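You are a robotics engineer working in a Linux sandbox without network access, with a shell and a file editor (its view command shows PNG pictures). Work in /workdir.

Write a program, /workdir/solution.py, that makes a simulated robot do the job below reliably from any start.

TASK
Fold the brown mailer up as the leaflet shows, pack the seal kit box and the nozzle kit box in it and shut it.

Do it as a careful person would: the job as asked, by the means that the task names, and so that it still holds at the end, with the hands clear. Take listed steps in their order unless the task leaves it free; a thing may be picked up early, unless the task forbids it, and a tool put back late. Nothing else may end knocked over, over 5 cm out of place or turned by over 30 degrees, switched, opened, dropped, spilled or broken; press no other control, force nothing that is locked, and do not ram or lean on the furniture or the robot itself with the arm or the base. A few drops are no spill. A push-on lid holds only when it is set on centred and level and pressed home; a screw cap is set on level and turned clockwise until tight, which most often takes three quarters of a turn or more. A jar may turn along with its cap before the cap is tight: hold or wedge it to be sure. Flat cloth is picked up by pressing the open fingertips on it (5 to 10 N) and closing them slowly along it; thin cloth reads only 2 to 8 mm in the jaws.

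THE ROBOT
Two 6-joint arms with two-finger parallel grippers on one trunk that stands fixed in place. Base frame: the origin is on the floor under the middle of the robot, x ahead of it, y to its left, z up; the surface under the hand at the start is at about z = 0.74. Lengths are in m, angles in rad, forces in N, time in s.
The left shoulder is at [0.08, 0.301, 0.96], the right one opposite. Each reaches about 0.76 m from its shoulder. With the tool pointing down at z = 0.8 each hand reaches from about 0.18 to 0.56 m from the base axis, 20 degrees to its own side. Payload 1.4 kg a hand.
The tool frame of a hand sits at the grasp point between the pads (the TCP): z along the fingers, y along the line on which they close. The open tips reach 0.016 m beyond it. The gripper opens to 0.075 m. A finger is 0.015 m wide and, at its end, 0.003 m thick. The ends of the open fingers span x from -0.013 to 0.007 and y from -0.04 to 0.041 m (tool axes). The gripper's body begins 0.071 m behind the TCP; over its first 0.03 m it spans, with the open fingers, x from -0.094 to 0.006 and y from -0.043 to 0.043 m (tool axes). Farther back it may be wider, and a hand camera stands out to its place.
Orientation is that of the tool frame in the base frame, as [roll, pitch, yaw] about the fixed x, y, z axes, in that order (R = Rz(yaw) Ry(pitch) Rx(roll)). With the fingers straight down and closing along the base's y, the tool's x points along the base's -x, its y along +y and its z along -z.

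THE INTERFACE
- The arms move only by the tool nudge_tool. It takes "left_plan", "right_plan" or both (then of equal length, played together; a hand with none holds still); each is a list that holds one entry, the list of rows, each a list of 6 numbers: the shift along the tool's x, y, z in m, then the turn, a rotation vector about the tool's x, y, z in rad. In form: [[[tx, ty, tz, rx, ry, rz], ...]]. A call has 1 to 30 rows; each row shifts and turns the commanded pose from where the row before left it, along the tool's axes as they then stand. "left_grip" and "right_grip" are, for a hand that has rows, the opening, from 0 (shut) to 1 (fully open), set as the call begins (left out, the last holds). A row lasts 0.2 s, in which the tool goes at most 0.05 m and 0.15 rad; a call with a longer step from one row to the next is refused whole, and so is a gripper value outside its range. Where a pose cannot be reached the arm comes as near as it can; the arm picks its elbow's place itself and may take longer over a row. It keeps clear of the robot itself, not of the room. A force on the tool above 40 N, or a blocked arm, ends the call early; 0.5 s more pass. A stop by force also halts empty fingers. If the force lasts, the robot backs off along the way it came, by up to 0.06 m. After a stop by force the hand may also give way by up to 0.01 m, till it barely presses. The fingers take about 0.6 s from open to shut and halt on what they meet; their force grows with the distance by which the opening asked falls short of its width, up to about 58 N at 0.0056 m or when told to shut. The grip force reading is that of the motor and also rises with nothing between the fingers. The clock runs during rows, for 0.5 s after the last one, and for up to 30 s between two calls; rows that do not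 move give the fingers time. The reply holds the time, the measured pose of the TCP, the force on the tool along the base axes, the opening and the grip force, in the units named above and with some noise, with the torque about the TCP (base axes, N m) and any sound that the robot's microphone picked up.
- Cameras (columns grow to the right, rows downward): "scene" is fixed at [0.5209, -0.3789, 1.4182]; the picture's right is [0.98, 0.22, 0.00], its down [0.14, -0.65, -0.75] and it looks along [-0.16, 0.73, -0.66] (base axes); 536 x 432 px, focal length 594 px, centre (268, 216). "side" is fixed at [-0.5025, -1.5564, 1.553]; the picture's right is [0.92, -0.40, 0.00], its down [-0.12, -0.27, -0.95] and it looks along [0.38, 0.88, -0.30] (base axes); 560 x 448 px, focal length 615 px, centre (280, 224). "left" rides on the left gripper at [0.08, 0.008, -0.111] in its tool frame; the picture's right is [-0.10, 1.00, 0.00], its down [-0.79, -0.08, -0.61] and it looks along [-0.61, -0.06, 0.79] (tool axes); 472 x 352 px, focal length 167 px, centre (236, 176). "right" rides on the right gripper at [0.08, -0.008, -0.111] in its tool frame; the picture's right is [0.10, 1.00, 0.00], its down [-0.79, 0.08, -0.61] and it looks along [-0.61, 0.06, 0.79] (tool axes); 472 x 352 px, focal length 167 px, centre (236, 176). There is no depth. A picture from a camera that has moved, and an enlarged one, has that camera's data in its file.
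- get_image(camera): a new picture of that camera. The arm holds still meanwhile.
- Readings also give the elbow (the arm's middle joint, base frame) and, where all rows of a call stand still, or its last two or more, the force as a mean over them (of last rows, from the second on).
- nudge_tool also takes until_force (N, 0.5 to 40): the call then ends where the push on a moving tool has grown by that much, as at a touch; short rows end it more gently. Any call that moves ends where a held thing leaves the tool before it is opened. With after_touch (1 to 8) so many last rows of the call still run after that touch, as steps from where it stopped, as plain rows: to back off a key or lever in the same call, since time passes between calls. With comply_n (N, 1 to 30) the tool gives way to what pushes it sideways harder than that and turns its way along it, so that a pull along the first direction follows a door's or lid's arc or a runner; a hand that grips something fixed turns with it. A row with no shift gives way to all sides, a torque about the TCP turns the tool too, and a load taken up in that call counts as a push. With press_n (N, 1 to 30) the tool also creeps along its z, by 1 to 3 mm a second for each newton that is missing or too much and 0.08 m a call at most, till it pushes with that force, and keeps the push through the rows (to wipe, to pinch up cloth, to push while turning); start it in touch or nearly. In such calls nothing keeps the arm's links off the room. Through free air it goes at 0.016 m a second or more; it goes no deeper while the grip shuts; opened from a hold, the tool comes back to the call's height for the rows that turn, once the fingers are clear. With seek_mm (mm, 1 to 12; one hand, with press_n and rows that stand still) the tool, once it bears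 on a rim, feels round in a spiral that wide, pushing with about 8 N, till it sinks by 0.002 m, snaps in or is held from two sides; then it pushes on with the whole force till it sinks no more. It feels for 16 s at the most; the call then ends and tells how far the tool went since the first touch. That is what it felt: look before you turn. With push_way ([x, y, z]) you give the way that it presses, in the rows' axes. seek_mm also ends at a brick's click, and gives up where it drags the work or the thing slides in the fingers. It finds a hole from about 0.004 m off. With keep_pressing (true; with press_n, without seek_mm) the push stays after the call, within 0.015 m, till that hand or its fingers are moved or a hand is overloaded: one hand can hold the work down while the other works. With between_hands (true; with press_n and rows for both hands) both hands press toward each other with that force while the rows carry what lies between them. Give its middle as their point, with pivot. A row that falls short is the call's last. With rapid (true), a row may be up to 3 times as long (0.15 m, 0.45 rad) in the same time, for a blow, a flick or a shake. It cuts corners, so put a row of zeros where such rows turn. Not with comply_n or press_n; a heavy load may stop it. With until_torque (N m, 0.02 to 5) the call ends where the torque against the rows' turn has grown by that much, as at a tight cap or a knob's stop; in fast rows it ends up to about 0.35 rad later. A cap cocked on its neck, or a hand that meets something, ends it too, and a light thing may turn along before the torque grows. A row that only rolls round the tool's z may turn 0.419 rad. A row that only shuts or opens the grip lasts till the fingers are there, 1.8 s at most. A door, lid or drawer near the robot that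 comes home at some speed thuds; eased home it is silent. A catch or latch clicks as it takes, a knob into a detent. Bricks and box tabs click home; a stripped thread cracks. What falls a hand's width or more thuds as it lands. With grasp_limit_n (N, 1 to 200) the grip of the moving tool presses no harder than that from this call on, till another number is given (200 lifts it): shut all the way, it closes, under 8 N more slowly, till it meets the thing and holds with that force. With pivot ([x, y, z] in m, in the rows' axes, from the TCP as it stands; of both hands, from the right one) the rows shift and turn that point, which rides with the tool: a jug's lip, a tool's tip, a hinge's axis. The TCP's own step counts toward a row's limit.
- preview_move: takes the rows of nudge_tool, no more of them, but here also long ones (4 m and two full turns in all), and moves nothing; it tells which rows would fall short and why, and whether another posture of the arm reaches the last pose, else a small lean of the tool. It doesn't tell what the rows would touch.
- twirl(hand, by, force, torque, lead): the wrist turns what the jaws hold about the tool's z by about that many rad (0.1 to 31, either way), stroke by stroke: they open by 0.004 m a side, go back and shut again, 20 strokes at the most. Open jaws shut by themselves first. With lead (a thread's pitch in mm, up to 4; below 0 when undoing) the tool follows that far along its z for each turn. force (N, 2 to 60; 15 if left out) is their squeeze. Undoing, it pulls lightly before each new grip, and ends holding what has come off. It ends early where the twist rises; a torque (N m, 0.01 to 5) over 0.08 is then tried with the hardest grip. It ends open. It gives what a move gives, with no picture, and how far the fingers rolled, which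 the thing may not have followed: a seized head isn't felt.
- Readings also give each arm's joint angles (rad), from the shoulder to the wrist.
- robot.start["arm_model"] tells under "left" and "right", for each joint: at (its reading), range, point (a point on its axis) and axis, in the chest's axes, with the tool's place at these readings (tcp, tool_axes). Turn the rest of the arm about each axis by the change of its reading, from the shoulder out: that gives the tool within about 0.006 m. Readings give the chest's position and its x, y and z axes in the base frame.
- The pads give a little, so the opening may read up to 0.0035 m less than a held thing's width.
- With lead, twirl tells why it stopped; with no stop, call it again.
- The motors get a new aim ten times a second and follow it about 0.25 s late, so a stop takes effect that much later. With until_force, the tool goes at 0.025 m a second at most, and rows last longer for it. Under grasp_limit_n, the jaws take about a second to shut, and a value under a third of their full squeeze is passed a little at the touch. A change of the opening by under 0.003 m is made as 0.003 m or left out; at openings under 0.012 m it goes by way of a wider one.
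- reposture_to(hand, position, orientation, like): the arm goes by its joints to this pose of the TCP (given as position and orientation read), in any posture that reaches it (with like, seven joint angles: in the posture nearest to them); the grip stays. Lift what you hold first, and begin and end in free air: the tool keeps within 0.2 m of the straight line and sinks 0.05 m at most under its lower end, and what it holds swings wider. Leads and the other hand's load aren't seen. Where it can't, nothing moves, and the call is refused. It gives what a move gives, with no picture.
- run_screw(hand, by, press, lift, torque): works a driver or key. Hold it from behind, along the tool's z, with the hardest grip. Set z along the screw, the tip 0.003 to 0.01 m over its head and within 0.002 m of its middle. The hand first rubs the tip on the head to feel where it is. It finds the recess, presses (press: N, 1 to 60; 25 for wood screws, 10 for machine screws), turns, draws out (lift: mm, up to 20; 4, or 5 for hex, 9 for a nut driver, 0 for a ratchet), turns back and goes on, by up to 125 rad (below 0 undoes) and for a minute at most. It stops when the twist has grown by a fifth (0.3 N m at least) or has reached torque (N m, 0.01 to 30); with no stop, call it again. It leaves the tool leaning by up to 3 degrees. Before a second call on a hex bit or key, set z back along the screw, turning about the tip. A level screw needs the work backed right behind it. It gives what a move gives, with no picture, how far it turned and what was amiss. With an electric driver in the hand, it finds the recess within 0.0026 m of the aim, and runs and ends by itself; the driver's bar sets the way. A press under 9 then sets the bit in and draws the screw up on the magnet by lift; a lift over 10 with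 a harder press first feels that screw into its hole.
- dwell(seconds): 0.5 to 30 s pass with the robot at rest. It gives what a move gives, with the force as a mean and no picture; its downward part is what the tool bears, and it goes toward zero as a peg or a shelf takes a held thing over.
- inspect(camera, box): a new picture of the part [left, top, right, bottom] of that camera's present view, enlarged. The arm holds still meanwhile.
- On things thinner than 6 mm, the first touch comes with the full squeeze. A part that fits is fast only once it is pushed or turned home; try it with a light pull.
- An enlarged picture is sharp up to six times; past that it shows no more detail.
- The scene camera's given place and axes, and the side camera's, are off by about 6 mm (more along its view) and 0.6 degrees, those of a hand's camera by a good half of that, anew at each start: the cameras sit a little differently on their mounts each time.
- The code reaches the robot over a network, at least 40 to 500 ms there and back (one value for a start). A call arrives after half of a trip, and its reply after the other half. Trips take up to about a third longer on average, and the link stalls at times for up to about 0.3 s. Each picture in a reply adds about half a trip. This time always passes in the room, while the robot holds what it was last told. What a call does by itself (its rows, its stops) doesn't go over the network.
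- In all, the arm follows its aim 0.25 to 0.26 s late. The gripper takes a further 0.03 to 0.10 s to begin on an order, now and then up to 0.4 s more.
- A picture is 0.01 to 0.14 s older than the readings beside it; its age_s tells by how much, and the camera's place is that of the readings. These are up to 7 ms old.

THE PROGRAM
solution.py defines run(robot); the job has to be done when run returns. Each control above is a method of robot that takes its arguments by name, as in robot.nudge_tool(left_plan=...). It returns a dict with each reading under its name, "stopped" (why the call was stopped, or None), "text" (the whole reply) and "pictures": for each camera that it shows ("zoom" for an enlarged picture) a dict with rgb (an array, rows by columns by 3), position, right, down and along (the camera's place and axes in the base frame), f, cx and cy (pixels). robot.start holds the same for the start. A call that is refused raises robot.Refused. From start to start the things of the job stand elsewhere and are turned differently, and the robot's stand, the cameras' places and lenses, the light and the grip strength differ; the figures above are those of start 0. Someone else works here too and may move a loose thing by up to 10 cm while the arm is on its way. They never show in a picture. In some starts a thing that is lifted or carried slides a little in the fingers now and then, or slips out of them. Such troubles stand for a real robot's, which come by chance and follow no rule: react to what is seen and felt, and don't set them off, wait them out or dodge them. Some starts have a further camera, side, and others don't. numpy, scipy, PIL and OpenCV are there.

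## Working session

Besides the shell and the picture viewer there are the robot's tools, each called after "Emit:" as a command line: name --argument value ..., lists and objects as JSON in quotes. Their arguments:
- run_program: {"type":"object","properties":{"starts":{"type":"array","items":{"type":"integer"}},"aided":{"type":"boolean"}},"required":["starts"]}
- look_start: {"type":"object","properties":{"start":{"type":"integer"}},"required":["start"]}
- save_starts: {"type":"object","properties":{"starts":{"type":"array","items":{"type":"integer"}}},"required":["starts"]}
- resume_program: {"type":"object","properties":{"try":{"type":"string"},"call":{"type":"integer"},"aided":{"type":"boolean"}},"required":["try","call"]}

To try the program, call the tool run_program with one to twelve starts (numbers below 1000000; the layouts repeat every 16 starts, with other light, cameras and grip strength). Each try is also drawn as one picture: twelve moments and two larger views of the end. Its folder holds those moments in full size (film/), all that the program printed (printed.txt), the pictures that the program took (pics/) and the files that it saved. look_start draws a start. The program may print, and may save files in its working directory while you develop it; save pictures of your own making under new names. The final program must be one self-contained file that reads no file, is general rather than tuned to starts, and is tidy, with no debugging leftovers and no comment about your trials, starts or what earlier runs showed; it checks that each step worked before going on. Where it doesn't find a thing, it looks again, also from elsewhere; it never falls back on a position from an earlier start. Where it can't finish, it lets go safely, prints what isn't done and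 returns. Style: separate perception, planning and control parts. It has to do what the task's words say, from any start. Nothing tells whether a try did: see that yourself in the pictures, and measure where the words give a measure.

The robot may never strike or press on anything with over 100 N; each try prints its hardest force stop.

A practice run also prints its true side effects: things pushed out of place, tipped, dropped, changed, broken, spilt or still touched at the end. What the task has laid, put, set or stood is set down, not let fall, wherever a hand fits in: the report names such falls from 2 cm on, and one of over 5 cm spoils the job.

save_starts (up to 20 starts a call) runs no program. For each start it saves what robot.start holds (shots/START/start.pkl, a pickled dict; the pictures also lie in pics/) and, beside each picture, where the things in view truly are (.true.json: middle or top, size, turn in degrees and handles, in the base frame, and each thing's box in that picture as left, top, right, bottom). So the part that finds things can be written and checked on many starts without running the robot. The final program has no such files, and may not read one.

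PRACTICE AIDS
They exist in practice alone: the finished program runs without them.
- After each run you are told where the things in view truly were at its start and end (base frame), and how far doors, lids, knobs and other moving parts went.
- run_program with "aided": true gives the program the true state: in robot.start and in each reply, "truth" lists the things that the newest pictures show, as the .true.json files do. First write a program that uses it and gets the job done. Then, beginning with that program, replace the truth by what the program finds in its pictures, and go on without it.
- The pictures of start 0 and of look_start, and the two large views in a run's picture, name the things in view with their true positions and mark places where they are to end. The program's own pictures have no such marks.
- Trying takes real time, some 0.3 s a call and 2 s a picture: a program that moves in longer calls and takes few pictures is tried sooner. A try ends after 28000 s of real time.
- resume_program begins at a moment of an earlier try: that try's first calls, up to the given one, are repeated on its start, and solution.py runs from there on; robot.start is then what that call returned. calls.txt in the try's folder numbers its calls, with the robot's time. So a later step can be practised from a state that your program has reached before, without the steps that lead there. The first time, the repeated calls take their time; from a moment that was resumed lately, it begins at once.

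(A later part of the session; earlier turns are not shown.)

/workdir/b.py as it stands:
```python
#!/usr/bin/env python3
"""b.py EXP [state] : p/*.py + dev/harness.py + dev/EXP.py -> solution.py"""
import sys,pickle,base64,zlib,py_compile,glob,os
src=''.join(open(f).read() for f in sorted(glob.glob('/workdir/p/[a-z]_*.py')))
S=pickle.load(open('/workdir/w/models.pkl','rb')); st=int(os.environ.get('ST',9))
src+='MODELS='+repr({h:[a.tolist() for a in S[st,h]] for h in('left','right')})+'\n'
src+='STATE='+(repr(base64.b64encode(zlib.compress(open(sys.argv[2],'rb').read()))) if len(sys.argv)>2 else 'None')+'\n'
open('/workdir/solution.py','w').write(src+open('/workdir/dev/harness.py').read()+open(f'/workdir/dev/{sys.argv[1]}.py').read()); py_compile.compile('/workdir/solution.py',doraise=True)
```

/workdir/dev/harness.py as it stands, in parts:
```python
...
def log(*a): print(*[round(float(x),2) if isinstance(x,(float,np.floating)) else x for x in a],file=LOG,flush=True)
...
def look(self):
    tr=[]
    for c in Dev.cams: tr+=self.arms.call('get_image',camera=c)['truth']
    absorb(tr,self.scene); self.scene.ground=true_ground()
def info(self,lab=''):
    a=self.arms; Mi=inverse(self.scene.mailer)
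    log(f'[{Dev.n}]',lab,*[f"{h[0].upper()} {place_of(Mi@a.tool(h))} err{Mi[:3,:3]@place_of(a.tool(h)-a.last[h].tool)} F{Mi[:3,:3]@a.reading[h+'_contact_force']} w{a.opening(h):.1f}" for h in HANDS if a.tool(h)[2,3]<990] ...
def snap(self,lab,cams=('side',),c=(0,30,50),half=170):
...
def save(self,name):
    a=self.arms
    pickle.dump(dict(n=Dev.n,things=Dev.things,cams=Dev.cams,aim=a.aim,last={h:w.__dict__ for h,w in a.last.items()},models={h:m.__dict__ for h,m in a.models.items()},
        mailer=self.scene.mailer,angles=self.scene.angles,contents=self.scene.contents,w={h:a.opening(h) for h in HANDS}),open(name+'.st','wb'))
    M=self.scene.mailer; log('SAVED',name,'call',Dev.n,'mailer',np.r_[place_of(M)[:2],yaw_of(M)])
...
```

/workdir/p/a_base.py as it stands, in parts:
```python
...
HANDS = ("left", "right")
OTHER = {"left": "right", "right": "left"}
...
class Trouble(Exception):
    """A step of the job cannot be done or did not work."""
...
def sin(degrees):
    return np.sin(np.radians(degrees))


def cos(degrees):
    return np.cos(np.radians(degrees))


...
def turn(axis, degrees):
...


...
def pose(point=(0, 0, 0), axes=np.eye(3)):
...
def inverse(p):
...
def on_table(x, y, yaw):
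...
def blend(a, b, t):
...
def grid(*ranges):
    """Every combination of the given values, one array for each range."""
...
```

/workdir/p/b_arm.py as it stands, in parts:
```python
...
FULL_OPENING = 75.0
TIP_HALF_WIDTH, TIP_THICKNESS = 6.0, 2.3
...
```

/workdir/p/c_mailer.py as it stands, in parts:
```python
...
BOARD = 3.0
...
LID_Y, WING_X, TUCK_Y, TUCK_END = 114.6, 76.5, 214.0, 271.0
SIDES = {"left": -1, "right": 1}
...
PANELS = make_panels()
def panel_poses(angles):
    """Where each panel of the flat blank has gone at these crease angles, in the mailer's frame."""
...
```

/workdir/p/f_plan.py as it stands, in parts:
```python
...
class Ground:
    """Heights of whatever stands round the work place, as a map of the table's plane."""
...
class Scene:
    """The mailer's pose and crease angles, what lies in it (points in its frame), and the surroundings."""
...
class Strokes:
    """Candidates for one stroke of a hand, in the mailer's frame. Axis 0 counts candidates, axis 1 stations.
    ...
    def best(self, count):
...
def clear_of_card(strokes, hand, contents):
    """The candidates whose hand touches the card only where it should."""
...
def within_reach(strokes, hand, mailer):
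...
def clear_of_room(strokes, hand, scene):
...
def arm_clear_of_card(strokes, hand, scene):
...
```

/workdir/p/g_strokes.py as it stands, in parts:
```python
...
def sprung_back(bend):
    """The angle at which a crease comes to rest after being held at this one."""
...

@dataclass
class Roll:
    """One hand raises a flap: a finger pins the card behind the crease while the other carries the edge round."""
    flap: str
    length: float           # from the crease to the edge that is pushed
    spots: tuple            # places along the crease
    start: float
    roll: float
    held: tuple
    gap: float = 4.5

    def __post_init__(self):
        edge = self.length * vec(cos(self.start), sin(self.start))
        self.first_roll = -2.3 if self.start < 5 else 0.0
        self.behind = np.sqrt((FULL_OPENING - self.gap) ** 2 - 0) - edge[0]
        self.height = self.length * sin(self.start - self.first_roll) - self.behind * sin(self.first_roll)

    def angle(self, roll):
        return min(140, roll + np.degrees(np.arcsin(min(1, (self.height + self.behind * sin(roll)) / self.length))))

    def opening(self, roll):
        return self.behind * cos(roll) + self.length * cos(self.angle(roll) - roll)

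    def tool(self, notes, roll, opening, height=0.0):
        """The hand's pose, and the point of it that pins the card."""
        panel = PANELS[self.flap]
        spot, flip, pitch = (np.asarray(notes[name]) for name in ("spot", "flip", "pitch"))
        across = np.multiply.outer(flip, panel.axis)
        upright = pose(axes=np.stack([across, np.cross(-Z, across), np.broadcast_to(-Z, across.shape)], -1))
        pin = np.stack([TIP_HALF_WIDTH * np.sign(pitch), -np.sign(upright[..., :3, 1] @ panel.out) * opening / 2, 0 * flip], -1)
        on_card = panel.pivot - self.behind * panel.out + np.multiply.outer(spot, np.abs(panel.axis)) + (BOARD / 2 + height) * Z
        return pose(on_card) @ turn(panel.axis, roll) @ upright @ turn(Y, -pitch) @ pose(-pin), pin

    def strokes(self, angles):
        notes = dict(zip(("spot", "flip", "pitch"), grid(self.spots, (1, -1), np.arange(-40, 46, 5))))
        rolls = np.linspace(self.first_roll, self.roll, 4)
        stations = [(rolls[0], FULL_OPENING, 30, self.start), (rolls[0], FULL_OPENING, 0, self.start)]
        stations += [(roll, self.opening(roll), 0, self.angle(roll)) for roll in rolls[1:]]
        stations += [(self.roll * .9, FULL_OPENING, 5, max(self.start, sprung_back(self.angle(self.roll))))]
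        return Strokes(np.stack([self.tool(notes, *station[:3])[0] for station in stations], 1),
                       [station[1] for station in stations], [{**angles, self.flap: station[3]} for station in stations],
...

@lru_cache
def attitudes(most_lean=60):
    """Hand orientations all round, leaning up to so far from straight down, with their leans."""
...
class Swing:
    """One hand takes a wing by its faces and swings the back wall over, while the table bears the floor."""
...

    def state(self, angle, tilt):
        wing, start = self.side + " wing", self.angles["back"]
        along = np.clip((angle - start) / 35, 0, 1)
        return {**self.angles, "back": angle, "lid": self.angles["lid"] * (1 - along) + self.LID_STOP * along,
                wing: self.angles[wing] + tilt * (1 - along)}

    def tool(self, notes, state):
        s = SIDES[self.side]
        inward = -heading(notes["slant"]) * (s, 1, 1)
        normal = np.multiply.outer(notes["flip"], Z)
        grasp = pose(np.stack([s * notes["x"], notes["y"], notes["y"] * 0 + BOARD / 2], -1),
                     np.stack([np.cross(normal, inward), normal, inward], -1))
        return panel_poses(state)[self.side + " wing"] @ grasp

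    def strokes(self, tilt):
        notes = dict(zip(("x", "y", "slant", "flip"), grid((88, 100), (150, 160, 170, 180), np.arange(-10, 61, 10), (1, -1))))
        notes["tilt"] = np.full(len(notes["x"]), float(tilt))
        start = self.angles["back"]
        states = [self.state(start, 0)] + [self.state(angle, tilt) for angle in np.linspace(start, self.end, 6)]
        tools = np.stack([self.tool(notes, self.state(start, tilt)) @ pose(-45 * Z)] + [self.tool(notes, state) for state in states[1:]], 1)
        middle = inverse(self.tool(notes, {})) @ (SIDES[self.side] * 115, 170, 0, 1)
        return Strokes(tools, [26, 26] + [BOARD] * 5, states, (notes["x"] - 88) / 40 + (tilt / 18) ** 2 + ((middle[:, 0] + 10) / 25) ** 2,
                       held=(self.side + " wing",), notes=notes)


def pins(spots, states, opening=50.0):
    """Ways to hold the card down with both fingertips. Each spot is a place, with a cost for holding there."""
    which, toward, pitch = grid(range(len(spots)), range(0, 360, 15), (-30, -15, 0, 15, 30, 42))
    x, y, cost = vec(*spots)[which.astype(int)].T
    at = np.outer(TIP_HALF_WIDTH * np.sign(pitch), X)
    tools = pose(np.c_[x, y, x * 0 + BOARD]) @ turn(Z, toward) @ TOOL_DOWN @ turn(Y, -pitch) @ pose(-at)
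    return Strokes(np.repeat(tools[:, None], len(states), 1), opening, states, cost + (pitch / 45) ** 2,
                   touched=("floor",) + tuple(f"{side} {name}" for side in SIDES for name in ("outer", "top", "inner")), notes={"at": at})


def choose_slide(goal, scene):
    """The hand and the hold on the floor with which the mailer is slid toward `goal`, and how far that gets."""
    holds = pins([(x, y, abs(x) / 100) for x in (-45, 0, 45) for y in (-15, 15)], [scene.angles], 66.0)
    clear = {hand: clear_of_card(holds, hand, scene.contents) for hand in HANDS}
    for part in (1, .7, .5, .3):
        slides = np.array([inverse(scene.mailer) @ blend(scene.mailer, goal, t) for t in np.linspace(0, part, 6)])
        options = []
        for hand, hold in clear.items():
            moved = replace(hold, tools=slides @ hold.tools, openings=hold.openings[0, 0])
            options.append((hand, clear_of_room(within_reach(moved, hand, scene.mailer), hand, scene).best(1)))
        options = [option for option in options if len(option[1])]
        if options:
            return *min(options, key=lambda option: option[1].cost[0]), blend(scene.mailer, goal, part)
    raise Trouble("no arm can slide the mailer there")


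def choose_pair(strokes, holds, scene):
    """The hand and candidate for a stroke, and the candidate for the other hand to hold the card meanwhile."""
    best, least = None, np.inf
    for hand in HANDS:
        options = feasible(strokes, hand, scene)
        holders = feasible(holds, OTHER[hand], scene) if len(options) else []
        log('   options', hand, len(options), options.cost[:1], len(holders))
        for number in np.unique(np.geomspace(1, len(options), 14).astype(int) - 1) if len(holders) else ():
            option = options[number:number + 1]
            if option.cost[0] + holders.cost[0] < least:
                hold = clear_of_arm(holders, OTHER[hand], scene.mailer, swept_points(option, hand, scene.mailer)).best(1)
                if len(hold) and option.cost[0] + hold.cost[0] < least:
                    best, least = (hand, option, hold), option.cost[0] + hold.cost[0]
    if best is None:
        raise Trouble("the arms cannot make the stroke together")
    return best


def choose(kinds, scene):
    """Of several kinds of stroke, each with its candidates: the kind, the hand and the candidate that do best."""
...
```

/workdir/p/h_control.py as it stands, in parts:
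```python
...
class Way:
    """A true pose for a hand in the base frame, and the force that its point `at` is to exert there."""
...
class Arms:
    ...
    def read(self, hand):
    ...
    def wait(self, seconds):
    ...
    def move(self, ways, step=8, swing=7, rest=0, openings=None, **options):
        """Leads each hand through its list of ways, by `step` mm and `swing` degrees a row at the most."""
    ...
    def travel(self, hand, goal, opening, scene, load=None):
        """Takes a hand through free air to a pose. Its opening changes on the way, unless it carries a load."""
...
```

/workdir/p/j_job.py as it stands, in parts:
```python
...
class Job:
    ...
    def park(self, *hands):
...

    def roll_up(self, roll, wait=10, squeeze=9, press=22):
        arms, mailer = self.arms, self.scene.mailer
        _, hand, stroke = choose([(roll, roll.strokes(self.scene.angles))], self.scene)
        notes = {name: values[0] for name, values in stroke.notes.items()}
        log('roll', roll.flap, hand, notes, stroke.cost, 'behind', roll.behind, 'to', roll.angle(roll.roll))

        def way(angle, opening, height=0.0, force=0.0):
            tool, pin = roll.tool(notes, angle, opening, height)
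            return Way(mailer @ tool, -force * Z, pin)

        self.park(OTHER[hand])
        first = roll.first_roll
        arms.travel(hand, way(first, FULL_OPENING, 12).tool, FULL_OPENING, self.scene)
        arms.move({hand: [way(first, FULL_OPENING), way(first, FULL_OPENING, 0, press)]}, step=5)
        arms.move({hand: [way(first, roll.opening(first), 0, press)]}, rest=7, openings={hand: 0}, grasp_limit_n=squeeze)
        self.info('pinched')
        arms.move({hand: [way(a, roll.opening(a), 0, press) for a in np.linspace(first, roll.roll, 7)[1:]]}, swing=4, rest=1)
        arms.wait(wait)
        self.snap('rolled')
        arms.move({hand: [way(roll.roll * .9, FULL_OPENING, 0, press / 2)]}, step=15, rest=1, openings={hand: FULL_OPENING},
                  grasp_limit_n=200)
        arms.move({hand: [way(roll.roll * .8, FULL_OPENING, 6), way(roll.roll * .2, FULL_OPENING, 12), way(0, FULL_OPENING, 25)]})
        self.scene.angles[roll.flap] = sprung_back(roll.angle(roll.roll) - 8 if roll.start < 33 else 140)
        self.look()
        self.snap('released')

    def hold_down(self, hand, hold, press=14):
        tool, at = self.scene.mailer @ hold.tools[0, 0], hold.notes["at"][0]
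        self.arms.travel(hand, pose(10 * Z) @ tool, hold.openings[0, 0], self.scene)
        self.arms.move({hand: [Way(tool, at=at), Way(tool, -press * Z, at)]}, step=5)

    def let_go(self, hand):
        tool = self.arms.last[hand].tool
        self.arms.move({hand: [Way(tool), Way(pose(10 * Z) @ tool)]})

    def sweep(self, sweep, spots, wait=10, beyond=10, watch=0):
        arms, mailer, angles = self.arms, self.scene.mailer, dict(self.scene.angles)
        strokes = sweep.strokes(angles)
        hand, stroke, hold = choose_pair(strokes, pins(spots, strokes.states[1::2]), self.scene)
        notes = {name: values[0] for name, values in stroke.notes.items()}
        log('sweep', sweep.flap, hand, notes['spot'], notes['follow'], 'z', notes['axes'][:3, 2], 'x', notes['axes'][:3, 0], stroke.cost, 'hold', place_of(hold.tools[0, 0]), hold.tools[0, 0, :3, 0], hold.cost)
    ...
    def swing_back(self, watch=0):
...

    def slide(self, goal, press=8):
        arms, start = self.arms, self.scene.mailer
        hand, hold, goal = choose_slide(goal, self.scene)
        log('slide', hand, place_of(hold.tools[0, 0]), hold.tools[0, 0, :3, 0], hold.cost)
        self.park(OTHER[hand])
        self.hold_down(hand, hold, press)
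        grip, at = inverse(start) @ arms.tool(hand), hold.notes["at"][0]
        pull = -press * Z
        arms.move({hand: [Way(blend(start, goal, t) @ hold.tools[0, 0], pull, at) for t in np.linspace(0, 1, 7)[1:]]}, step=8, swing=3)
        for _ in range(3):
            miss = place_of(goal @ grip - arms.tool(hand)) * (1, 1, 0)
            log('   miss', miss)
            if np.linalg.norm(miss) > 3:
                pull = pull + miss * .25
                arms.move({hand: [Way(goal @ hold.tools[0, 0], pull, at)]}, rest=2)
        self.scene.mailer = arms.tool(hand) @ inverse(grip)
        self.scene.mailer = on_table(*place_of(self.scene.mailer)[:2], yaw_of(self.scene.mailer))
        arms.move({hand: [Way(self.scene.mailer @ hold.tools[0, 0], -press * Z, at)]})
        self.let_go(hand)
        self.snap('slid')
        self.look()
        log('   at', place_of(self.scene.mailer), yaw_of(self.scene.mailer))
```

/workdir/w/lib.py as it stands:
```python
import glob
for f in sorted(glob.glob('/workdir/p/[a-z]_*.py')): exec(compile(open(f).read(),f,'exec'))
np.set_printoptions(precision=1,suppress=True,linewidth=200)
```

```bash
cd /workdir
python3 - <<'E'
import re
s=open('p/g_strokes.py').read()
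a=s.index('@dataclass\nclass Roll:'); b=s.index('@lru_cache\ndef attitudes')
s=s[:a]+'''@dataclass
class Roll:
    """One hand raises a flap: a finger pins the card behind the crease while the other carries the edge round.

    The hand leans over and back several times, and takes the edge higher up on its finger each time.
    """
    flap: str
    length: float           # from the crease to the edge that is pushed
    spots: tuple            # places along the crease
    lean: float
    end: float
    held: tuple
    gap: float = 4.5

    @property
    def behind(self):
        return FULL_OPENING - self.gap - self.length

    def carried(self, start, lean):
        """The angle to which the flap is carried from `start` if its edge does not slide on the finger."""
        return lean + np.degrees(np.arcsin(min(1, sin(start) + self.behind / self.length * sin(lean))))

    def opening(self, lean, angle):
        return self.behind * cos(lean) + self.length * cos(angle - lean)

    def angle(self, opening):
        return self.lean + np.degrees(np.arccos(np.clip((opening - self.behind * cos(self.lean)) / self.length, 0, 1)))

    def tool(self, notes, lean, opening, height=0.0):
        """The hand's pose, and the point of it that pins the card."""
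        panel = PANELS[self.flap]
        spot, flip, pitch = (np.asarray(notes[name]) for name in ("spot", "flip", "pitch"))
        across = np.multiply.outer(flip, panel.axis)
        upright = pose(axes=np.stack([across, np.cross(-Z, across), np.broadcast_to(-Z, across.shape)], -1))
        pin = np.stack([TIP_HALF_WIDTH * np.sign(pitch), -np.sign(upright[..., :3, 1] @ panel.out) * opening / 2, 0 * flip], -1)
        on_card = panel.pivot - self.behind * panel.out + np.multiply.outer(spot, np.abs(panel.axis)) + (BOARD / 2 + height) * Z
        return pose(on_card) @ turn(panel.axis, lean) @ upright @ turn(Y, -pitch) @ pose(-pin), pin

    def strokes(self, angles):
        notes = dict(zip(("spot", "flip", "pitch"), grid(self.spots, (1, -1), np.arange(-40, 46, 5))))
        start, rest, lean = angles[self.flap], sprung_back(self.end), self.lean
        stations = [(0, FULL_OPENING, 30, start), (-2.3, FULL_OPENING, 0, start), (lean, FULL_OPENING, 0, lean),
                    (lean / 2, self.opening(lean / 2, self.end / 2), 0, self.end / 2), (lean, self.opening(lean, self.end), 0, self.end),
                    (lean / 2, FULL_OPENING, 5, rest)]
        return Strokes(np.stack([self.tool(notes, *station[:3])[0] for station in stations], 1),
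                       [station[1] for station in stations], [{**angles, self.flap: station[3]} for station in stations],
                       (notes["pitch"] / 35) ** 2, held=self.held, notes=notes)


def wall_holds(angles):
    """Ways to take the raised front wall by its faces."""
    notes = dict(zip(("x", "flip", "pitch"), grid((-50, -28, 28, 50), (1, -1), (-30, -15, 0, 15, 30))))
    wall = panel_poses({"front": np.clip(angles["front"], 80, 90)})["front"]
    across = np.multiply.outer(notes["flip"], X)
    axes = np.stack([across, np.cross(Y, across), np.broadcast_to(Y, across.shape)], -1)
    tools = wall @ pose(np.outer(notes["x"], X) + (0, -LID_Y + 24, BOARD / 2), axes) @ turn(Y, notes["pitch"])
    return Strokes(np.stack([tools @ pose(-40 * Z), tools], 1), 26, [angles] * 2, (notes["pitch"] / 35) ** 2 + (notes["x"] / 100) ** 2,
                   held=("front",), notes=notes)


'''+s[b:]
a=s.index('def choose_slide'); b=s.index('def choose_pair')
s=s[:a]+'''def choose_carry(goal, scene):
    """The hand and the hold with which the mailer is drawn toward `goal`, and how far that gets."""
    holds = wall_holds(scene.angles)
    clear = {hand: clear_of_card(holds, hand, scene.contents) for hand in HANDS}
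    for part in (1, .7, .5, .3):
        places = np.array([inverse(scene.mailer) @ blend(scene.mailer, goal, t) for t in np.linspace(0, part, 6)])
        options = []
        for hand, hold in clear.items():
            tools = np.concatenate([hold.tools[:, :1], places @ hold.tools[:, 1:], places[-1] @ hold.tools[:, :1]], 1)
            moved = replace(hold, tools=tools, openings=hold.openings[0, 0])
            options.append((hand, clear_of_room(within_reach(moved, hand, scene.mailer), hand, scene).best(1)))
        options = [option for option in options if len(option[1])]
        if options:
            return *min(options, key=lambda option: option[1].cost[0]), blend(scene.mailer, goal, part)
    raise Trouble("no arm can draw the mailer there")


'''+s[b:]
open('p/g_strokes.py','w').write(s)
s=open('p/j_job.py').read()
a=s.index('    def roll_up'); b=s.index('    def hold_down')
s=s[:a]+'''    def roll_up(self, roll, wait=10, squeeze=9, press=22):
        arms, mailer = self.arms, self.scene.mailer
        _, hand, stroke = choose([(roll, roll.strokes(self.scene.angles))], self.scene)
        notes = {name: values[0] for name, values in stroke.notes.items()}
        log('roll', roll.flap, hand, notes, stroke.cost)

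        def way(lean, opening, height=0.0, force=press):
            tool, pin = roll.tool(notes, lean, opening, height)
            return Way(mailer @ tool, -force * Z, pin)

        start = self.scene.angles[roll.flap]
        first = -2.3 if start < 5 else 0
        self.park(OTHER[hand])
        arms.travel(hand, way(first, FULL_OPENING, 12).tool, FULL_OPENING, self.scene)
        arms.move({hand: [way(first, FULL_OPENING, force=0), way(first, FULL_OPENING)]}, step=5)
        for _ in range(6):
            carried = min(roll.carried(start, roll.lean), roll.end)
            aim = roll.end if start > 28 else min(roll.end, roll.lean + 40)
            least = roll.opening(roll.lean, aim) - (3 if aim > 130 else 0)
            least = min(least, roll.opening(roll.lean, carried) - 5)
            arms.move({hand: [way(first, roll.opening(0, start))]}, rest=5, openings={hand: least}, grasp_limit_n=squeeze)
            w0 = arms.opening(hand)
            leans = np.linspace(first, roll.lean, 7)[1:]
            arms.move({hand: [way(lean, roll.opening(lean, min(roll.carried(start, lean), roll.end))) for lean in leans]}, swing=5, rest=1)
            reached = roll.angle(arms.opening(hand))
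            self.snap(f'st{start:.0f} w{w0:.1f} l{least:.0f} r{reached:.0f}')
            if start < 5:
                reached = 38
            if reached > roll.end - 10 and start >= 5:
                arms.move({hand: [way(roll.lean, arms.opening(hand))]}, step=15)
                arms.wait(wait)
                self.snap('held')
                break
            arms.move({hand: [way(roll.lean * .8, FULL_OPENING), way(0, FULL_OPENING)]}, step=20, openings={hand: FULL_OPENING}, grasp_limit_n=200)
            start, first = .85 * sprung_back(reached), 0
        arms.move({hand: [way(roll.lean * .9, FULL_OPENING, 0, press / 2)]}, step=15, rest=1, openings={hand: FULL_OPENING},
                  grasp_limit_n=200)
        arms.move({hand: [way(roll.lean * .6, FULL_OPENING, 0, 4), way(roll.lean * .4, FULL_OPENING, 8, 0)]})
        self.scene.angles[roll.flap] = sprung_back(reached)
        self.look()
        self.snap('released')

'''+s[b:]
a=s.index('    def slide')
s=s[:a]+'''    def carry(self, goal):
        arms, start = self.arms, self.scene.mailer
        hand, hold, goal = choose_carry(goal, self.scene)
        above, grip = hold.tools[0, :2]
        log('carry', hand, {k: v[0] for k, v in hold.notes.items()}, hold.cost)
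        self.park(OTHER[hand])
        arms.travel(hand, start @ above, hold.openings[0, 0], self.scene)
        arms.move({hand: [Way(start @ grip)]})
        arms.grip(hand, 0, 20, rest=5)
        self.info('gripped')
        arms.move({hand: [Way(blend(start, goal, t) @ grip) for t in np.linspace(0, 1, 7)[1:]]}, step=10, swing=3, rest=1)
        self.scene.mailer = goal
        arms.grip(hand, hold.openings[0, 0])
        arms.move({hand: [Way(goal @ above)]})
        self.snap('carried')
        self.look()


'''
open('p/j_job.py','w').write(s)
E
cat > dev/e1.py <<'E'
BH=('floor','back','left outer','right outer','left back ear','right back ear')
def main(j):
    j.park('left','right'); j.look(); A=j.scene.angles
    j.roll_up(Roll('front',63.1,(-60,-40,40,60),52,140,('floor','front'))); j.save('front')
    j.carry(on_table(430,-70,-135)); j.save('carried')
    j.roll_up(Roll('back',59.7,(-104,-100,100,104),48,72,BH)); j.save('rolled')
    j.swing_back(watch=4); j.save('back')
E
./b.py e1 && time ./dry.py
```

```text
roll front right {'spot': 40.0, 'flip': -1.0, 'pitch': 30.0} [1.5]
SAVED front call 26 mailer [389.1 -88.1 -98.8]
carry left {'x': -28.0, 'flip': -1.0, 'pitch': 0.0} [0.1]
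SAVED carried call 40 mailer [ 430.  -70. -135.]
ABORT no arm can make the stroke
took 2.35

real	0m3.629s
user	0m2.697s
sys	0m0.210s
```

```bash
cd /workdir; cat w/fmap.py | head -30; cat >> w/lib.py <<'E'
def empty_ground(): return Ground(np.zeros(Ground.SHAPE),None)
def why(st,scene):
    for h in HANDS:
        a=within_reach(st,h,scene.mailer); b=clear_of_room(a,h,scene) if len(a) else a; c=clear_of_card(b,h,scene.contents) if len(b) else b; d=arm_clear_of_card(c.best(300),h,scene) if len(c) else c
        print(h,len(st),'card-only',len(clear_of_card(st,h,scene.contents)),'reach',len(a),'room',len(b),'card',len(c),'arm',len(d),({k:v[0] for k,v in d.best(1).notes.items() if k!='axes'},d.cost.min()) if len(d) else '')
def fmap(kinds,yaws=range(-90,-181,-15),xs=(340,380,420,460),ys=(-180,-100,-20,60)):
    pre={h:[clear_of_card(k,h,np.zeros((0,3))) for k in kinds] for h in HANDS}; G=empty_ground()
    print('yaw   '+' | '.join(f'y={y:<4d}'.ljust(5*len(xs)-1) for y in ys),xs)
    for yaw in yaws:
        row=[]
        for y in ys:
            c=[]
            for x in xs:
                sc=Scene(on_table(x,y,yaw),None,G); best=(99,'.')
                for h in HANDS:
                    for k in pre[h]:
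                        a=within_reach(k,h,sc.mailer) if len(k) else k
                        if len(a): a=clear_of_room(a,h,sc)
                        if len(a): a=arm_clear_of_card(a.best(30),h,sc)
                        if len(a): best=min(best,(a.cost.min(),h[0]))
                c.append(f'{best[1]}{best[0]:.1f}' if best[0]<99 else ' .  ')
            row.append(' '.join(c))
        print(f'{yaw:5d}',' | '.join(row))
A0=dict.fromkeys(PANELS,0.)
E
cat > w/u1.py <<'E'
exec(open('w/lib.py').read())
BH=('floor','back','left outer','right outer','left back ear','right back ear')
A={**A0,'front':83}
r=Roll('back',59.7,(-104,-100,100,104),48,72,BH)
why(r.strokes(A),Scene(on_table(430,-70,-135),A,empty_ground()))
why(r.strokes(A0),Scene(on_table(430,-70,-135),A0,empty_ground()))
E
python3 w/u1.py
```

```text
exec(open('/workdir/w/lib.py').read())
G=Ground(np.zeros(Ground.SHAPE),None); E=np.zeros((0,3))
flat={n:0 for n in PANELS}
def fmap(kinds,title):
    print(title,'(rows x; columns y=100..-100 in each yaw block)')
    C={h:[clear_of_card(s[parts_points([(PALM[h],s.tools)])[...,2].min((1,2))>4],h,E).best(400) for s in kinds] for h in HANDS}
    Y_=range(-60,-181,-15)
    print('    '+' '.join(f'{y:^7}' for y in Y_))
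    for x in (480,440,400,360,320):
        row=''
        for yaw in Y_:
            for y in (200,150,100,50,0,-50,-100):
                sc=Scene(on_table(x,y,yaw),flat,G); b=(9,'')
                for h in HANDS:
                    for s in C[h]:
                        s=within_reach(s,h,sc.mailer).best(40)
                        if len(s): s=clear_of_room(s,h,sc)
                        if len(s): b=min(b,(s.cost.min(),h))
                row+='.' if b[0]>4 else b[1][0].upper() if b[0]<1.5 else b[1][0]
            row+=' '
        print(x,row)
if __name__=='__main__':
  for th in (16,35): fmap([Swing(s,flat|{'back':th,'front':81}).strokes(t) for s in SIDES for t in (0,8,16,22)],f'swing {th}')
  fmap([Roll('front',63.1,(-60,-40,40,60),35,50,('floor','front')).strokes(flat|{'back':16})],'front3')
  fmap([Roll('back',59.7,(-104,-100,100,104),0,45,('floor','back','left outer','right outer','left back ear','right back ear')).strokes(flat)],'back1')
left 144 card-only 0 reach 0 room 0 card 0 arm 0 
right 144 card-only 0 reach 42 room 42 card 0 arm 0 
left 144 card-only 0 reach 0 room 0 card 0 arm 0 
right 144 card-only 0 reach 42 room 42 card 0 arm 0 
```

```bash
cd /workdir; python3 - <<'E'
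s=open('p/g_strokes.py').read()
s=s.replace("(lean, FULL_OPENING, 0, lean),","(lean, self.opening(lean, lean), 0, lean),").replace("(lean / 2, FULL_OPENING, 5, rest)]","(lean / 2, self.opening(lean / 2, rest) + 4, 5, rest)]")
open('p/g_strokes.py','w').write(s)
E
cat > w/u1.py <<'E'
exec(open('w/lib.py').read())
BH=('floor','back','left outer','right outer','left back ear','right back ear')
A={**A0,'front':83}
r=Roll('back',59.7,(-108,-104,104,108),48,72,BH)
why(r.strokes(A),Scene(on_table(430,-70,-135),A,empty_ground()))
fmap([r.strokes(A)])
fmap([Swing(s,{**A,'back':36}).strokes(t) for s in SIDES for t in (0,8,16,22)])
E
time python3 w/u1.py
```

```text
left 144 card-only 28 reach 0 room 0 card 0 arm 0 
right 144 card-only 28 reach 42 room 42 card 5 arm 5 ({'spot': np.float64(-108.0), 'flip': np.float64(1.0), 'pitch': np.float64(20.0)}, np.float64(2.6503711585899286))
yaw   y=-180              | y=-100              | y=-20               | y=60                (340, 380, 420, 460)
  -90 r1.0 r1.0 r1.0 r1.0 | r1.0 r1.0 r1.0 r1.0 | r1.8 r1.6 r1.4 r1.2 | l1.3 l1.1 l1.1 l1.0
 -105 r1.0 r1.0 r1.0 r1.0 | r1.1 r1.3 r2.3 r2.2 | l1.0 l1.0 l1.8 r3.2 | l1.0 l1.0 l1.0 r3.2
 -120 r1.0 r1.0 r1.3 r2.7 | r1.1 r1.3 r2.2 r3.2 | l1.0 r2.3 r3.2 r3.2 | l1.0 l1.0 l1.9 r3.2
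 -135 r1.0 r1.0 r1.3 r2.3 | r1.0 r1.3 r1.9 r3.0 | r1.3 r1.9 r2.9 r3.2 | l1.0 l1.0 l1.3 r3.2
 -150 r1.0 r1.0 r1.3 r2.0 | r1.0 r1.2 r1.5 r2.7 | r1.9 r2.3 r2.9 r3.2 | l1.1 l1.2 l1.0 l1.1
 -165 r1.0 r1.0 r1.3 r1.6 | r1.2 r1.4 r2.0 r2.9 | r2.6 l1.4 l1.1 l2.2 | l1.3 l1.8 l1.7 l2.8
 -180 r1.0 r1.2 r1.5 r2.5 | r1.3 r2.0 r2.9 l3.3 | r3.0  .   l3.8 l3.7 | l1.3 l1.9 l3.0 r3.7
yaw   y=-180              | y=-100              | y=-20               | y=60                (340, 380, 420, 460)
  -90 l0.3 l1.3 l2.0  .   | l0.6 l1.1 l1.7  .   | l1.0 l1.5 l2.3  .   | r0.7 r1.2 r2.0  .  
 -105 r3.3  .    .    .   | r1.1 r1.6 r1.0 r2.1 |  .   r1.7 r0.8 r1.0 | r0.5 r0.4 r0.7 r0.4
 -120  .    .   r1.6 r1.0 |  .    .   r2.3 r1.2 |  .   r0.9 r0.5 r0.3 |  .   r0.3 r0.2 r0.2
 -135  .    .    .   r2.2 |  .    .   r0.8 r0.5 |  .   r1.5 r0.3 r0.2 |  .   r1.1 r0.2 r0.2
 -150  .   r4.5 r5.2 r0.7 |  .   r3.1 r1.4 r0.3 |  .   r3.0 r0.7 r0.2 |  .   r3.0 r0.8 r0.2
 -165  .   r3.1 r3.0 r0.7 |  .   r3.1 r3.0 r0.4 |  .   r3.1 r3.0 r0.6 |  .   r3.1 r3.0 r0.7
 -180  .   r4.5 r3.8 r1.9 |  .   r4.5 r3.8 r1.9 |  .   r4.9 r4.1 r2.2 |  .    .    .   l2.8
real	0m5.052s
user	0m4.914s
sys	0m0.066s
```

```bash
cd /workdir; sed -i 's/(-104,-100,100,104)/(-108,-104,104,108)/; s/on_table(430,-70,-135)/on_table(420,-100,-132)/' dev/e1.py; ./b.py e1 && ./dry.py
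```

```text
roll front right {'spot': 40.0, 'flip': -1.0, 'pitch': 30.0} [1.5]
SAVED front call 26 mailer [389.1 -88.1 -98.8]
carry left {'x': -28.0, 'flip': -1.0, 'pitch': 0.0} [0.1]
SAVED carried call 40 mailer [ 420. -100. -132.]
roll back right {'spot': -108.0, 'flip': 1.0, 'pitch': 20.0} [2.]
SAVED rolled call 60 mailer [ 420. -100. -132.]
swing right right {'x': 88.0, 'y': 150.0, 'slant': 40.0, 'flip': 1.0, 'tilt': 22.0} [3.8]
SAVED back call 85 mailer [ 420. -100. -132.]
took 4.76
```

Emit:
run_program --starts '[9]' --aided true

```text
start 9: the program ran to its end; ended at 120 s after 62 calls; force stops 0; side effects: none; picture: runs/028_start9/film.png
truly, at the start (base frame, m): brown mailer middle [0.389, -0.088, 0.741], turned -99.0 degrees; seal kit box middle [0.572, 0.161, 0.75], turned -174.0 degrees; brown mailer inside top [0.393, -0.089, 0.743], turned -99.0 degrees; nozzle kit box middle [0.255, -0.316, 0.75], turned -52.0 degrees; brown mailer right wall top middle [0.365, -0.241, 0.741], turned to -0.0 degrees (shut 90.0, open 0.0); brown mailer right inner wall middle [0.36, -0.275, 0.741], turned to -0.0 degrees (shut 90.0, open 0.0); brown mailer right front ear middle [0.292, -0.182, 0.741], turned to -0.0 degrees (shut 90.0, open 0.0); brown mailer right outer wall middle [0.371, -0.207, 0.741], turned to -0.0 degrees (shut 90.0, open 0.0); brown mailer right back ear middle [0.453, -0.207, 0.741], turned to 0.0 degrees (shut 90.0, open 0.0); brown mailer front wall middle [0.308, -0.075, 0.741], turned to 0.0 degrees (shut 90.0, open 0.0); inlet valve middle [0.182, -0.37, 0.753], turned -135.0 degrees; inlet valve middle [0.224, -0.412, 0.753], turned -110.0 degrees; brown mailer back wall middle [0.471, -0.101,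 0.741], turned to -0.0 degrees (shut 90.0, open 0.0); inlet valve middle [0.267, -0.455, 0.753], turned -85.0 degrees; brown mailer right lid wing middle [0.536, -0.213, 0.741], turned to 0.0 degrees (shut 90.0, open 0.0); brown mailer left front ear middle [0.325, 0.031, 0.741], turned to -0.0 degrees (shut 90.0, open 0.0)
truly, at the end (base frame, m): brown mailer middle [0.42, -0.098, 0.742], turned -132.0 degrees; seal kit box middle [0.572, 0.161, 0.75], turned -174.0 degrees; brown mailer inside top [0.423, -0.101, 0.743], turned -132.0 degrees; nozzle kit box middle [0.255, -0.316, 0.75], turned -52.0 degrees; brown mailer left back ear middle [0.552, -0.073, 0.743], turned to 4.4 degrees (shut 90.0, open 0.0); brown mailer left outer wall middle [0.5, -0.009, 0.742], turned to -0.0 degrees (shut 90.0, open 0.0); brown mailer left wall top middle [0.524, 0.017, 0.742], turned to 0.6 degrees (shut 90.0, open 0.0); brown mailer left lid wing middle [0.609, -0.134, 0.742], turned to 0.0 degrees (shut 90.0, open 0.0); brown mailer left inner wall middle [0.546, 0.042, 0.742], turned to -0.1 degrees (shut 90.0, open 0.0); brown mailer back wall middle [0.481, -0.154, 0.742], turned to 0.1 degrees (shut 90.0, open 0.0); brown mailer left front ear middle [0.45, 0.02, 0.771], turned to -1.0 degrees (shut 90.0, open 0.0); brown mailer lid middle [0.542, -0.208, 0.742], turned to 0.1 degrees (shut 90.0, open 0.0); brown mailer front wall middle [0.378, -0.06, 0.772], turned to 80.2 degrees (shut 90.0, open 0.0); brown mailer tuck flap middle [0.599, -0.261, 0.742], turned to -0.6 degrees (shut 90.0, open 0.0); brown mailer right back ear middle [0.408, -0.233, 0.742], turned to 0.2 degrees (shut 90.0, open 0.0); brown mailer right lid wing middle [0.474, -0.283, 0.742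], turned to 0.1 degrees (shut 90.0, open 0.0)
truly, parts that move: brown mailer right wall top turns from 90 (shut) to 0 (open) degrees: -0 at the start, -0.1 to -0 on the way, -0.1 at the end; brown mailer right inner wall turns from 90 (shut) to 0 (open) degrees: -0 at the start, -0 to -0 on the way, -0 at the end; brown mailer right front ear turns from 90 (shut) to 0 (open) degrees: -0 at the start, -3.3 to -0 on the way, -1 at the end; brown mailer right outer wall turns from 90 (shut) to 0 (open) degrees: -0 at the start, -0 to 1 on the way, 0.3 at the end; brown mailer right back ear turns from 90 (shut) to 0 (open) degrees: 0 at the start, 0 to 0.3 on the way, 0.2 at the end; brown mailer front wall turns from 90 (shut) to 0 (open) degrees: 0 at the start, 0 to 136.2 on the way, 80.2 at the end; brown mailer back wall turns from 90 (shut) to 0 (open) degrees: -0 at the start, -0.1 to 0.3 on the way, 0.1 at the end; brown mailer right lid wing turns from 90 (shut) to 0 (open) degrees: 0 at the start, 0 to 0.1 on the way, 0.1 at the end
```

```bash
cd /workdir; ./sh.py 5
```

```text
/workdir/runs/028_start9
roll front right {'spot': 40.0, 'flip': -1.0, 'pitch': 30.0} [1.5]
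[9] st0 w67.5 l53 r85 R [ 38.2 -66.2  27.2] err[ 3.4 -3.7 -4.2] F[ 2.  -3.4 18.1] w57.4
       dM=[ 0.1  0.6 -0.2] tilt=0 front=54
[13] st14 w55.8 l53 r91 R [ 37.3 -63.9  24.3] err[ 2.5 -2.5 -5.7] F[ 1.4 -3.7 20.1] w53.7
       dM=[ 0.2 -0.3 -0.2] tilt=0 front=79
[17] st44 w45.6 l4 r134 R [ 38.2 -50.8   7. ] err[  3.4   4.5 -15.1] F[ 1.5 -6.2 18.5] w13.2
       dM=[ 0.5 -0.   0.4] tilt=0 front=125
[20] held R [ 39.  -44.4   3.1] err[ 4.2  1.4 -7. ] F[-0.3 -6.7 20.7] w3.2
       dM=[0.9 1.4 1.3] tilt=0 front=136 rfe=-3 lfe=-3
[25] released R [ 31.6 -81.2  25.6] err[-0.8 -0.5 -1.5] F[ 0.1  5.8 -2.8] w75.0
       dM=[-0.  0. -0.] tilt=0 front=81 rfe=-1 lfe=-1
SAVED front call 26 mailer [390.9 -89.1 -97.6]
carry left {'x': -28.0, 'flip': -1.0, 'pitch': 0.0} [0.1]
[34] gripped L [-27.5 -58.7  40. ] err[ 0.5 -0.8 -0.1] F[ 1.1 -0.1 -1. ] w2.7
[37] carried L [-27.2 -67.4  75.3] err[ 0.8 -3.  -4.2] F[ 0.6  5.2 -1. ] w25.6
       dM=[-0.9 -1.8  0.3] tilt=0 front=80 lfe=-1 rfe=-1
SAVED carried call 40 mailer [ 419.3  -98.1 -131.7]
roll back right {'spot': -108.0, 'flip': 1.0, 'pitch': 20.0} [2.]
[47] st-0 w65.5 l61 r76 R [-110.    62.5   25.4] err[ 3.7  1.1 -3.7] F[ 0.3 -0.2 13.6] w59.8
       dM=[-0.3  1.  -0.6] tilt=0 lbe=4 lfe=-1 front=80
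[51] st14 w64.6 l57 r80 R [-110.3   62.7   24.6] err[ 3.4  2.6 -3. ] F[-0.   0.6 13.4] w57.6
       dM=[-1.1  1.1 -1. ] tilt=0 lbe=4 lfe=-1 front=80
[54] held R [-110.3   62.4   24.5] err[ 3.4  4.  -1.3] F[ 0.5  1.7 14. ] w57.4
       dM=[-1.1  1.1 -1. ] tilt=0 lbe=4 lfe=-1 front=80
[59] released R [-114.    75.4   26.8] err[-0.   1.2  1.5] F[ 8.2 -2.5  1.3] w74.5
       dM=[-0.  0.  0.] tilt=0 lbe=4 lfe=-1 front=80
SAVED rolled call 60 mailer [ 419.7  -98.1 -132.2]
ABORT no arm can make the stroke
[60] abort R [-114.    75.4   26.8] err[-0.   1.2  1.5] F[ 8.2 -2.5  1.3] w74.5
       dM=[ 0.  0. -0.] tilt=0 lbe=4 lfe=-1 front=80
took 110.73
```

View /workdir/w/a.png

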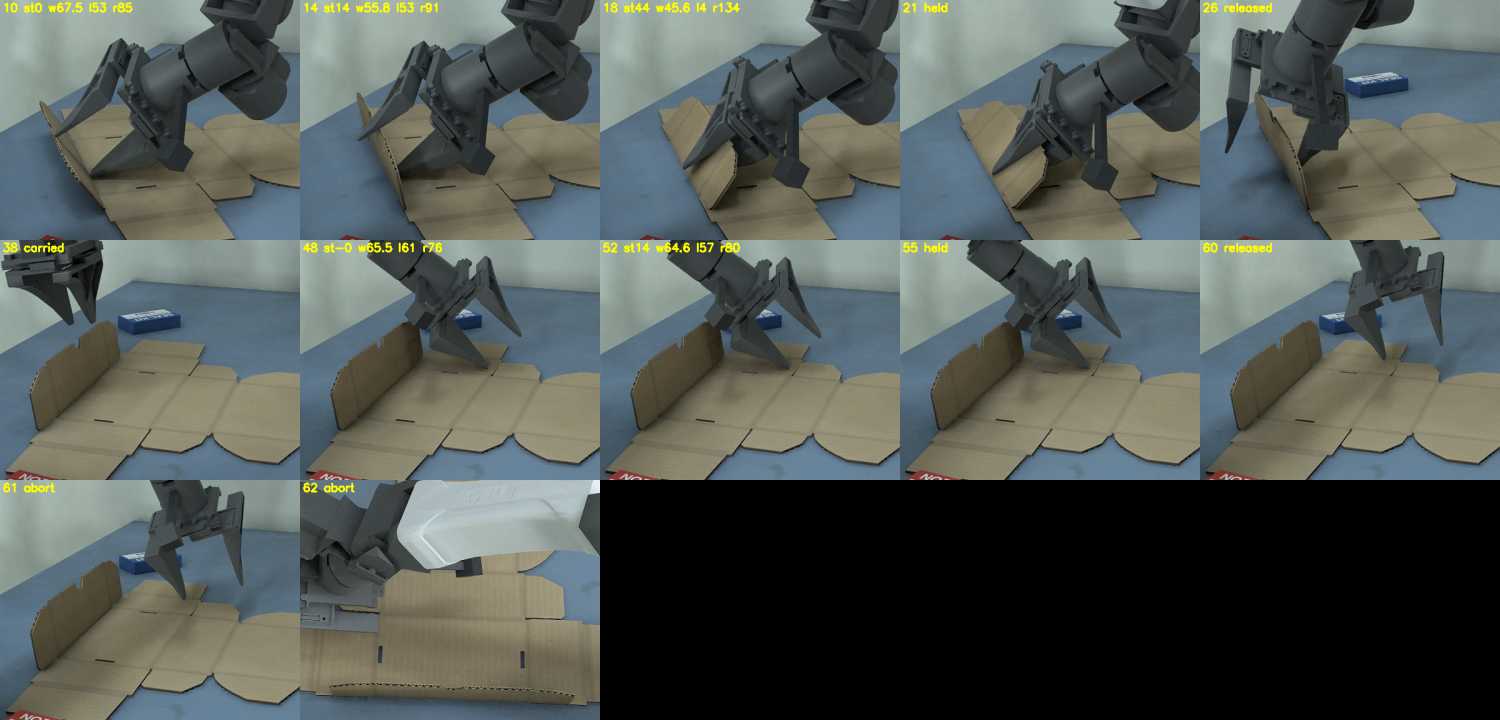

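```bash
cd /workdir
python3 - <<'E'
s=open('p/g_strokes.py').read()
a=s.index('    def state(self, angle, tilt):'); b=s.index('    def tool(self, notes, state):')
s=s[:a]+'''    def state(self, angle, bent):
        """The creases when the back wall is at this angle and the wing is kept so far bent."""
        wing, start = self.side + " wing", self.angles["back"]
        along = np.clip((angle - start) / 35, 0, 1)
        straightened = np.clip((angle - start) / 80, 0, 1)
        return {**self.angles, "back": angle, "lid": self.angles["lid"] * (1 - along) + self.LID_STOP * along,
                wing: self.angles[wing] * (1 - straightened) + bent * straightened}

    def rested(self, wing):
        return {**self.angles, "back": 84, "lid": -14, self.side + " wing": wing}

'''+s[b:]
a=s.index('    def strokes(self, tilt):'); b=s.index('def pins(')
s=s[:a]+'''    def strokes(self, bent):
        notes = dict(zip(("x", "y", "slant", "flip"), grid((104,), (160, 170, 180), np.arange(-30, 51, 10), (1, -1))))
        notes["bent"] = np.full(len(notes["x"]), float(bent))
        states = [self.state(angle, bent) for angle in np.r_[self.angles["back"], np.linspace(self.angles["back"], self.end, 6)]]
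        states += [self.rested(-10), self.rested(0)]
        tools = np.stack([self.tool(notes, state) for state in states], 1)
        tools[:, [0, -1]] = tools[:, [0, -1]] @ pose(-40 * Z)
        middle = inverse(self.tool(notes, {})) @ (SIDES[self.side] * 118, 172, 0, 1)
        return Strokes(tools, [26, 26] + [BOARD] * 6 + [26], states, (bent / 60) ** 2 + ((middle[:, 0] + 8) / 20) ** 2,
                       held=(self.side + " wing",), notes=notes)


'''+s[b:]
open('p/g_strokes.py','w').write(s)
E
cat > w/u1.py <<'E'
exec(open('w/lib.py').read())
A={**A0,'front':83}
for sd in ('right',):
  r=Roll(sd+' wing',54.1,(168,174,180),48,75,('lid',sd+' wing'))
  fmap([r.strokes(A)])
  for w in (35,50):
    fmap([Swing(sd,{**A,sd+' wing':w}).strokes(t) for t in (-10,10,35)])
E
time python3 w/u1.py
```

```text
yaw   y=-180              | y=-100              | y=-20               | y=60                (340, 380, 420, 460)
  -90 r0.2 r0.3 r0.6 r1.0 | r0.5 r0.7 r1.0 r1.4 | r1.0 r1.3 r2.2  .   | l0.8 l1.2 l2.0  .  
 -105 r0.2 r0.5 r0.7 r1.1 | r0.5 r0.8 r1.3 r2.1 | r1.2 r1.8 r2.8  .   | l0.7 l1.0 l1.4 l2.6
 -120 r0.3 r0.5 r0.9 r1.3 | r0.7 r1.0 r1.4 r2.6 | l1.3 l2.0  .    .   | l0.5 l0.8 l1.2 l1.7
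 -135 r0.4 r0.7 r1.0 r1.7 | r1.1 r1.4 r2.3  .   | l1.0 l1.4 l2.2  .   | l0.4 l0.7 l1.0 l1.6
 -150 r0.5 r1.0 r1.6 r2.8 | r0.8  .    .    .   | l1.0 l1.3 l2.3  .   | l0.5 l0.8 l1.3 l2.2
 -165 r0.2 r0.7  .    .   | r0.6  .    .    .   | l1.2 l1.6 l2.9  .   | l0.7 l1.0 l1.5 l2.7
 -180 r0.4 r0.6  .    .   | r0.4 r0.7  .    .   | r0.4 r0.5 r1.5  .   | r0.6 r0.8 r1.1  .  
yaw   y=-180              | y=-100              | y=-20               | y=60                (340, 380, 420, 460)
  -90  .    .    .    .   |  .    .    .    .   |  .    .    .    .   |  .    .    .    .  
 -105  .    .    .    .   |  .    .    .    .   |  .    .    .    .   | r1.0 r0.7 r0.7  .  
 -120  .    .    .    .   |  .    .    .    .   |  .    .   r1.0 r0.9 |  .   r0.7 r0.5 r0.5
 -135  .    .    .    .   |  .    .    .    .   |  .    .   r1.3 r0.7 |  .   r1.4 r0.5 r0.5
 -150  .    .    .    .   |  .    .    .    .   |  .    .    .   r1.1 |  .    .    .   r1.4
 -165  .    .    .    .   |  .    .    .    .   |  .    .    .    .   |  .    .    .    .  
 -180  .    .    .    .   |  .    .    .    .   |  .    .    .    .   |  .    .    .    .  
yaw   y=-180              | y=-100              | y=-20               | y=60                (340, 380, 420, 460)
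  -90  .    .    .    .   |  .    .    .    .   |  .    .    .    .   |  .    .    .    .  
 -105  .    .    .    .   |  .    .    .    .   |  .    .    .    .   | r0.5 r0.7  .    .  
 -120  .    .    .    .   |  .    .    .    .   |  .    .   r0.6 r0.9 |  .   r0.1 r0.0 r0.8
 -135  .    .    .    .   |  .    .    .   r0.7 |  .   r1.3 r0.3 r0.1 |  .   r0.7 r0.0 r0.0
 -150  .    .    .    .   |  .    .   r1.3 r0.3 |  .    .   r0.9 r0.1 |  .    .   r0.6 r0.1
 -165  .    .    .   r2.9 |  .    .    .   r3.0 |  .    .    .   r2.8 |  .    .    .   r2.5
 -180  .    .    .    .   |  .    .    .    .   |  .    .    .    .   |  .    .    .    .  
real	0m3.019s
user	0m2.416s
sys	0m0.072s
```

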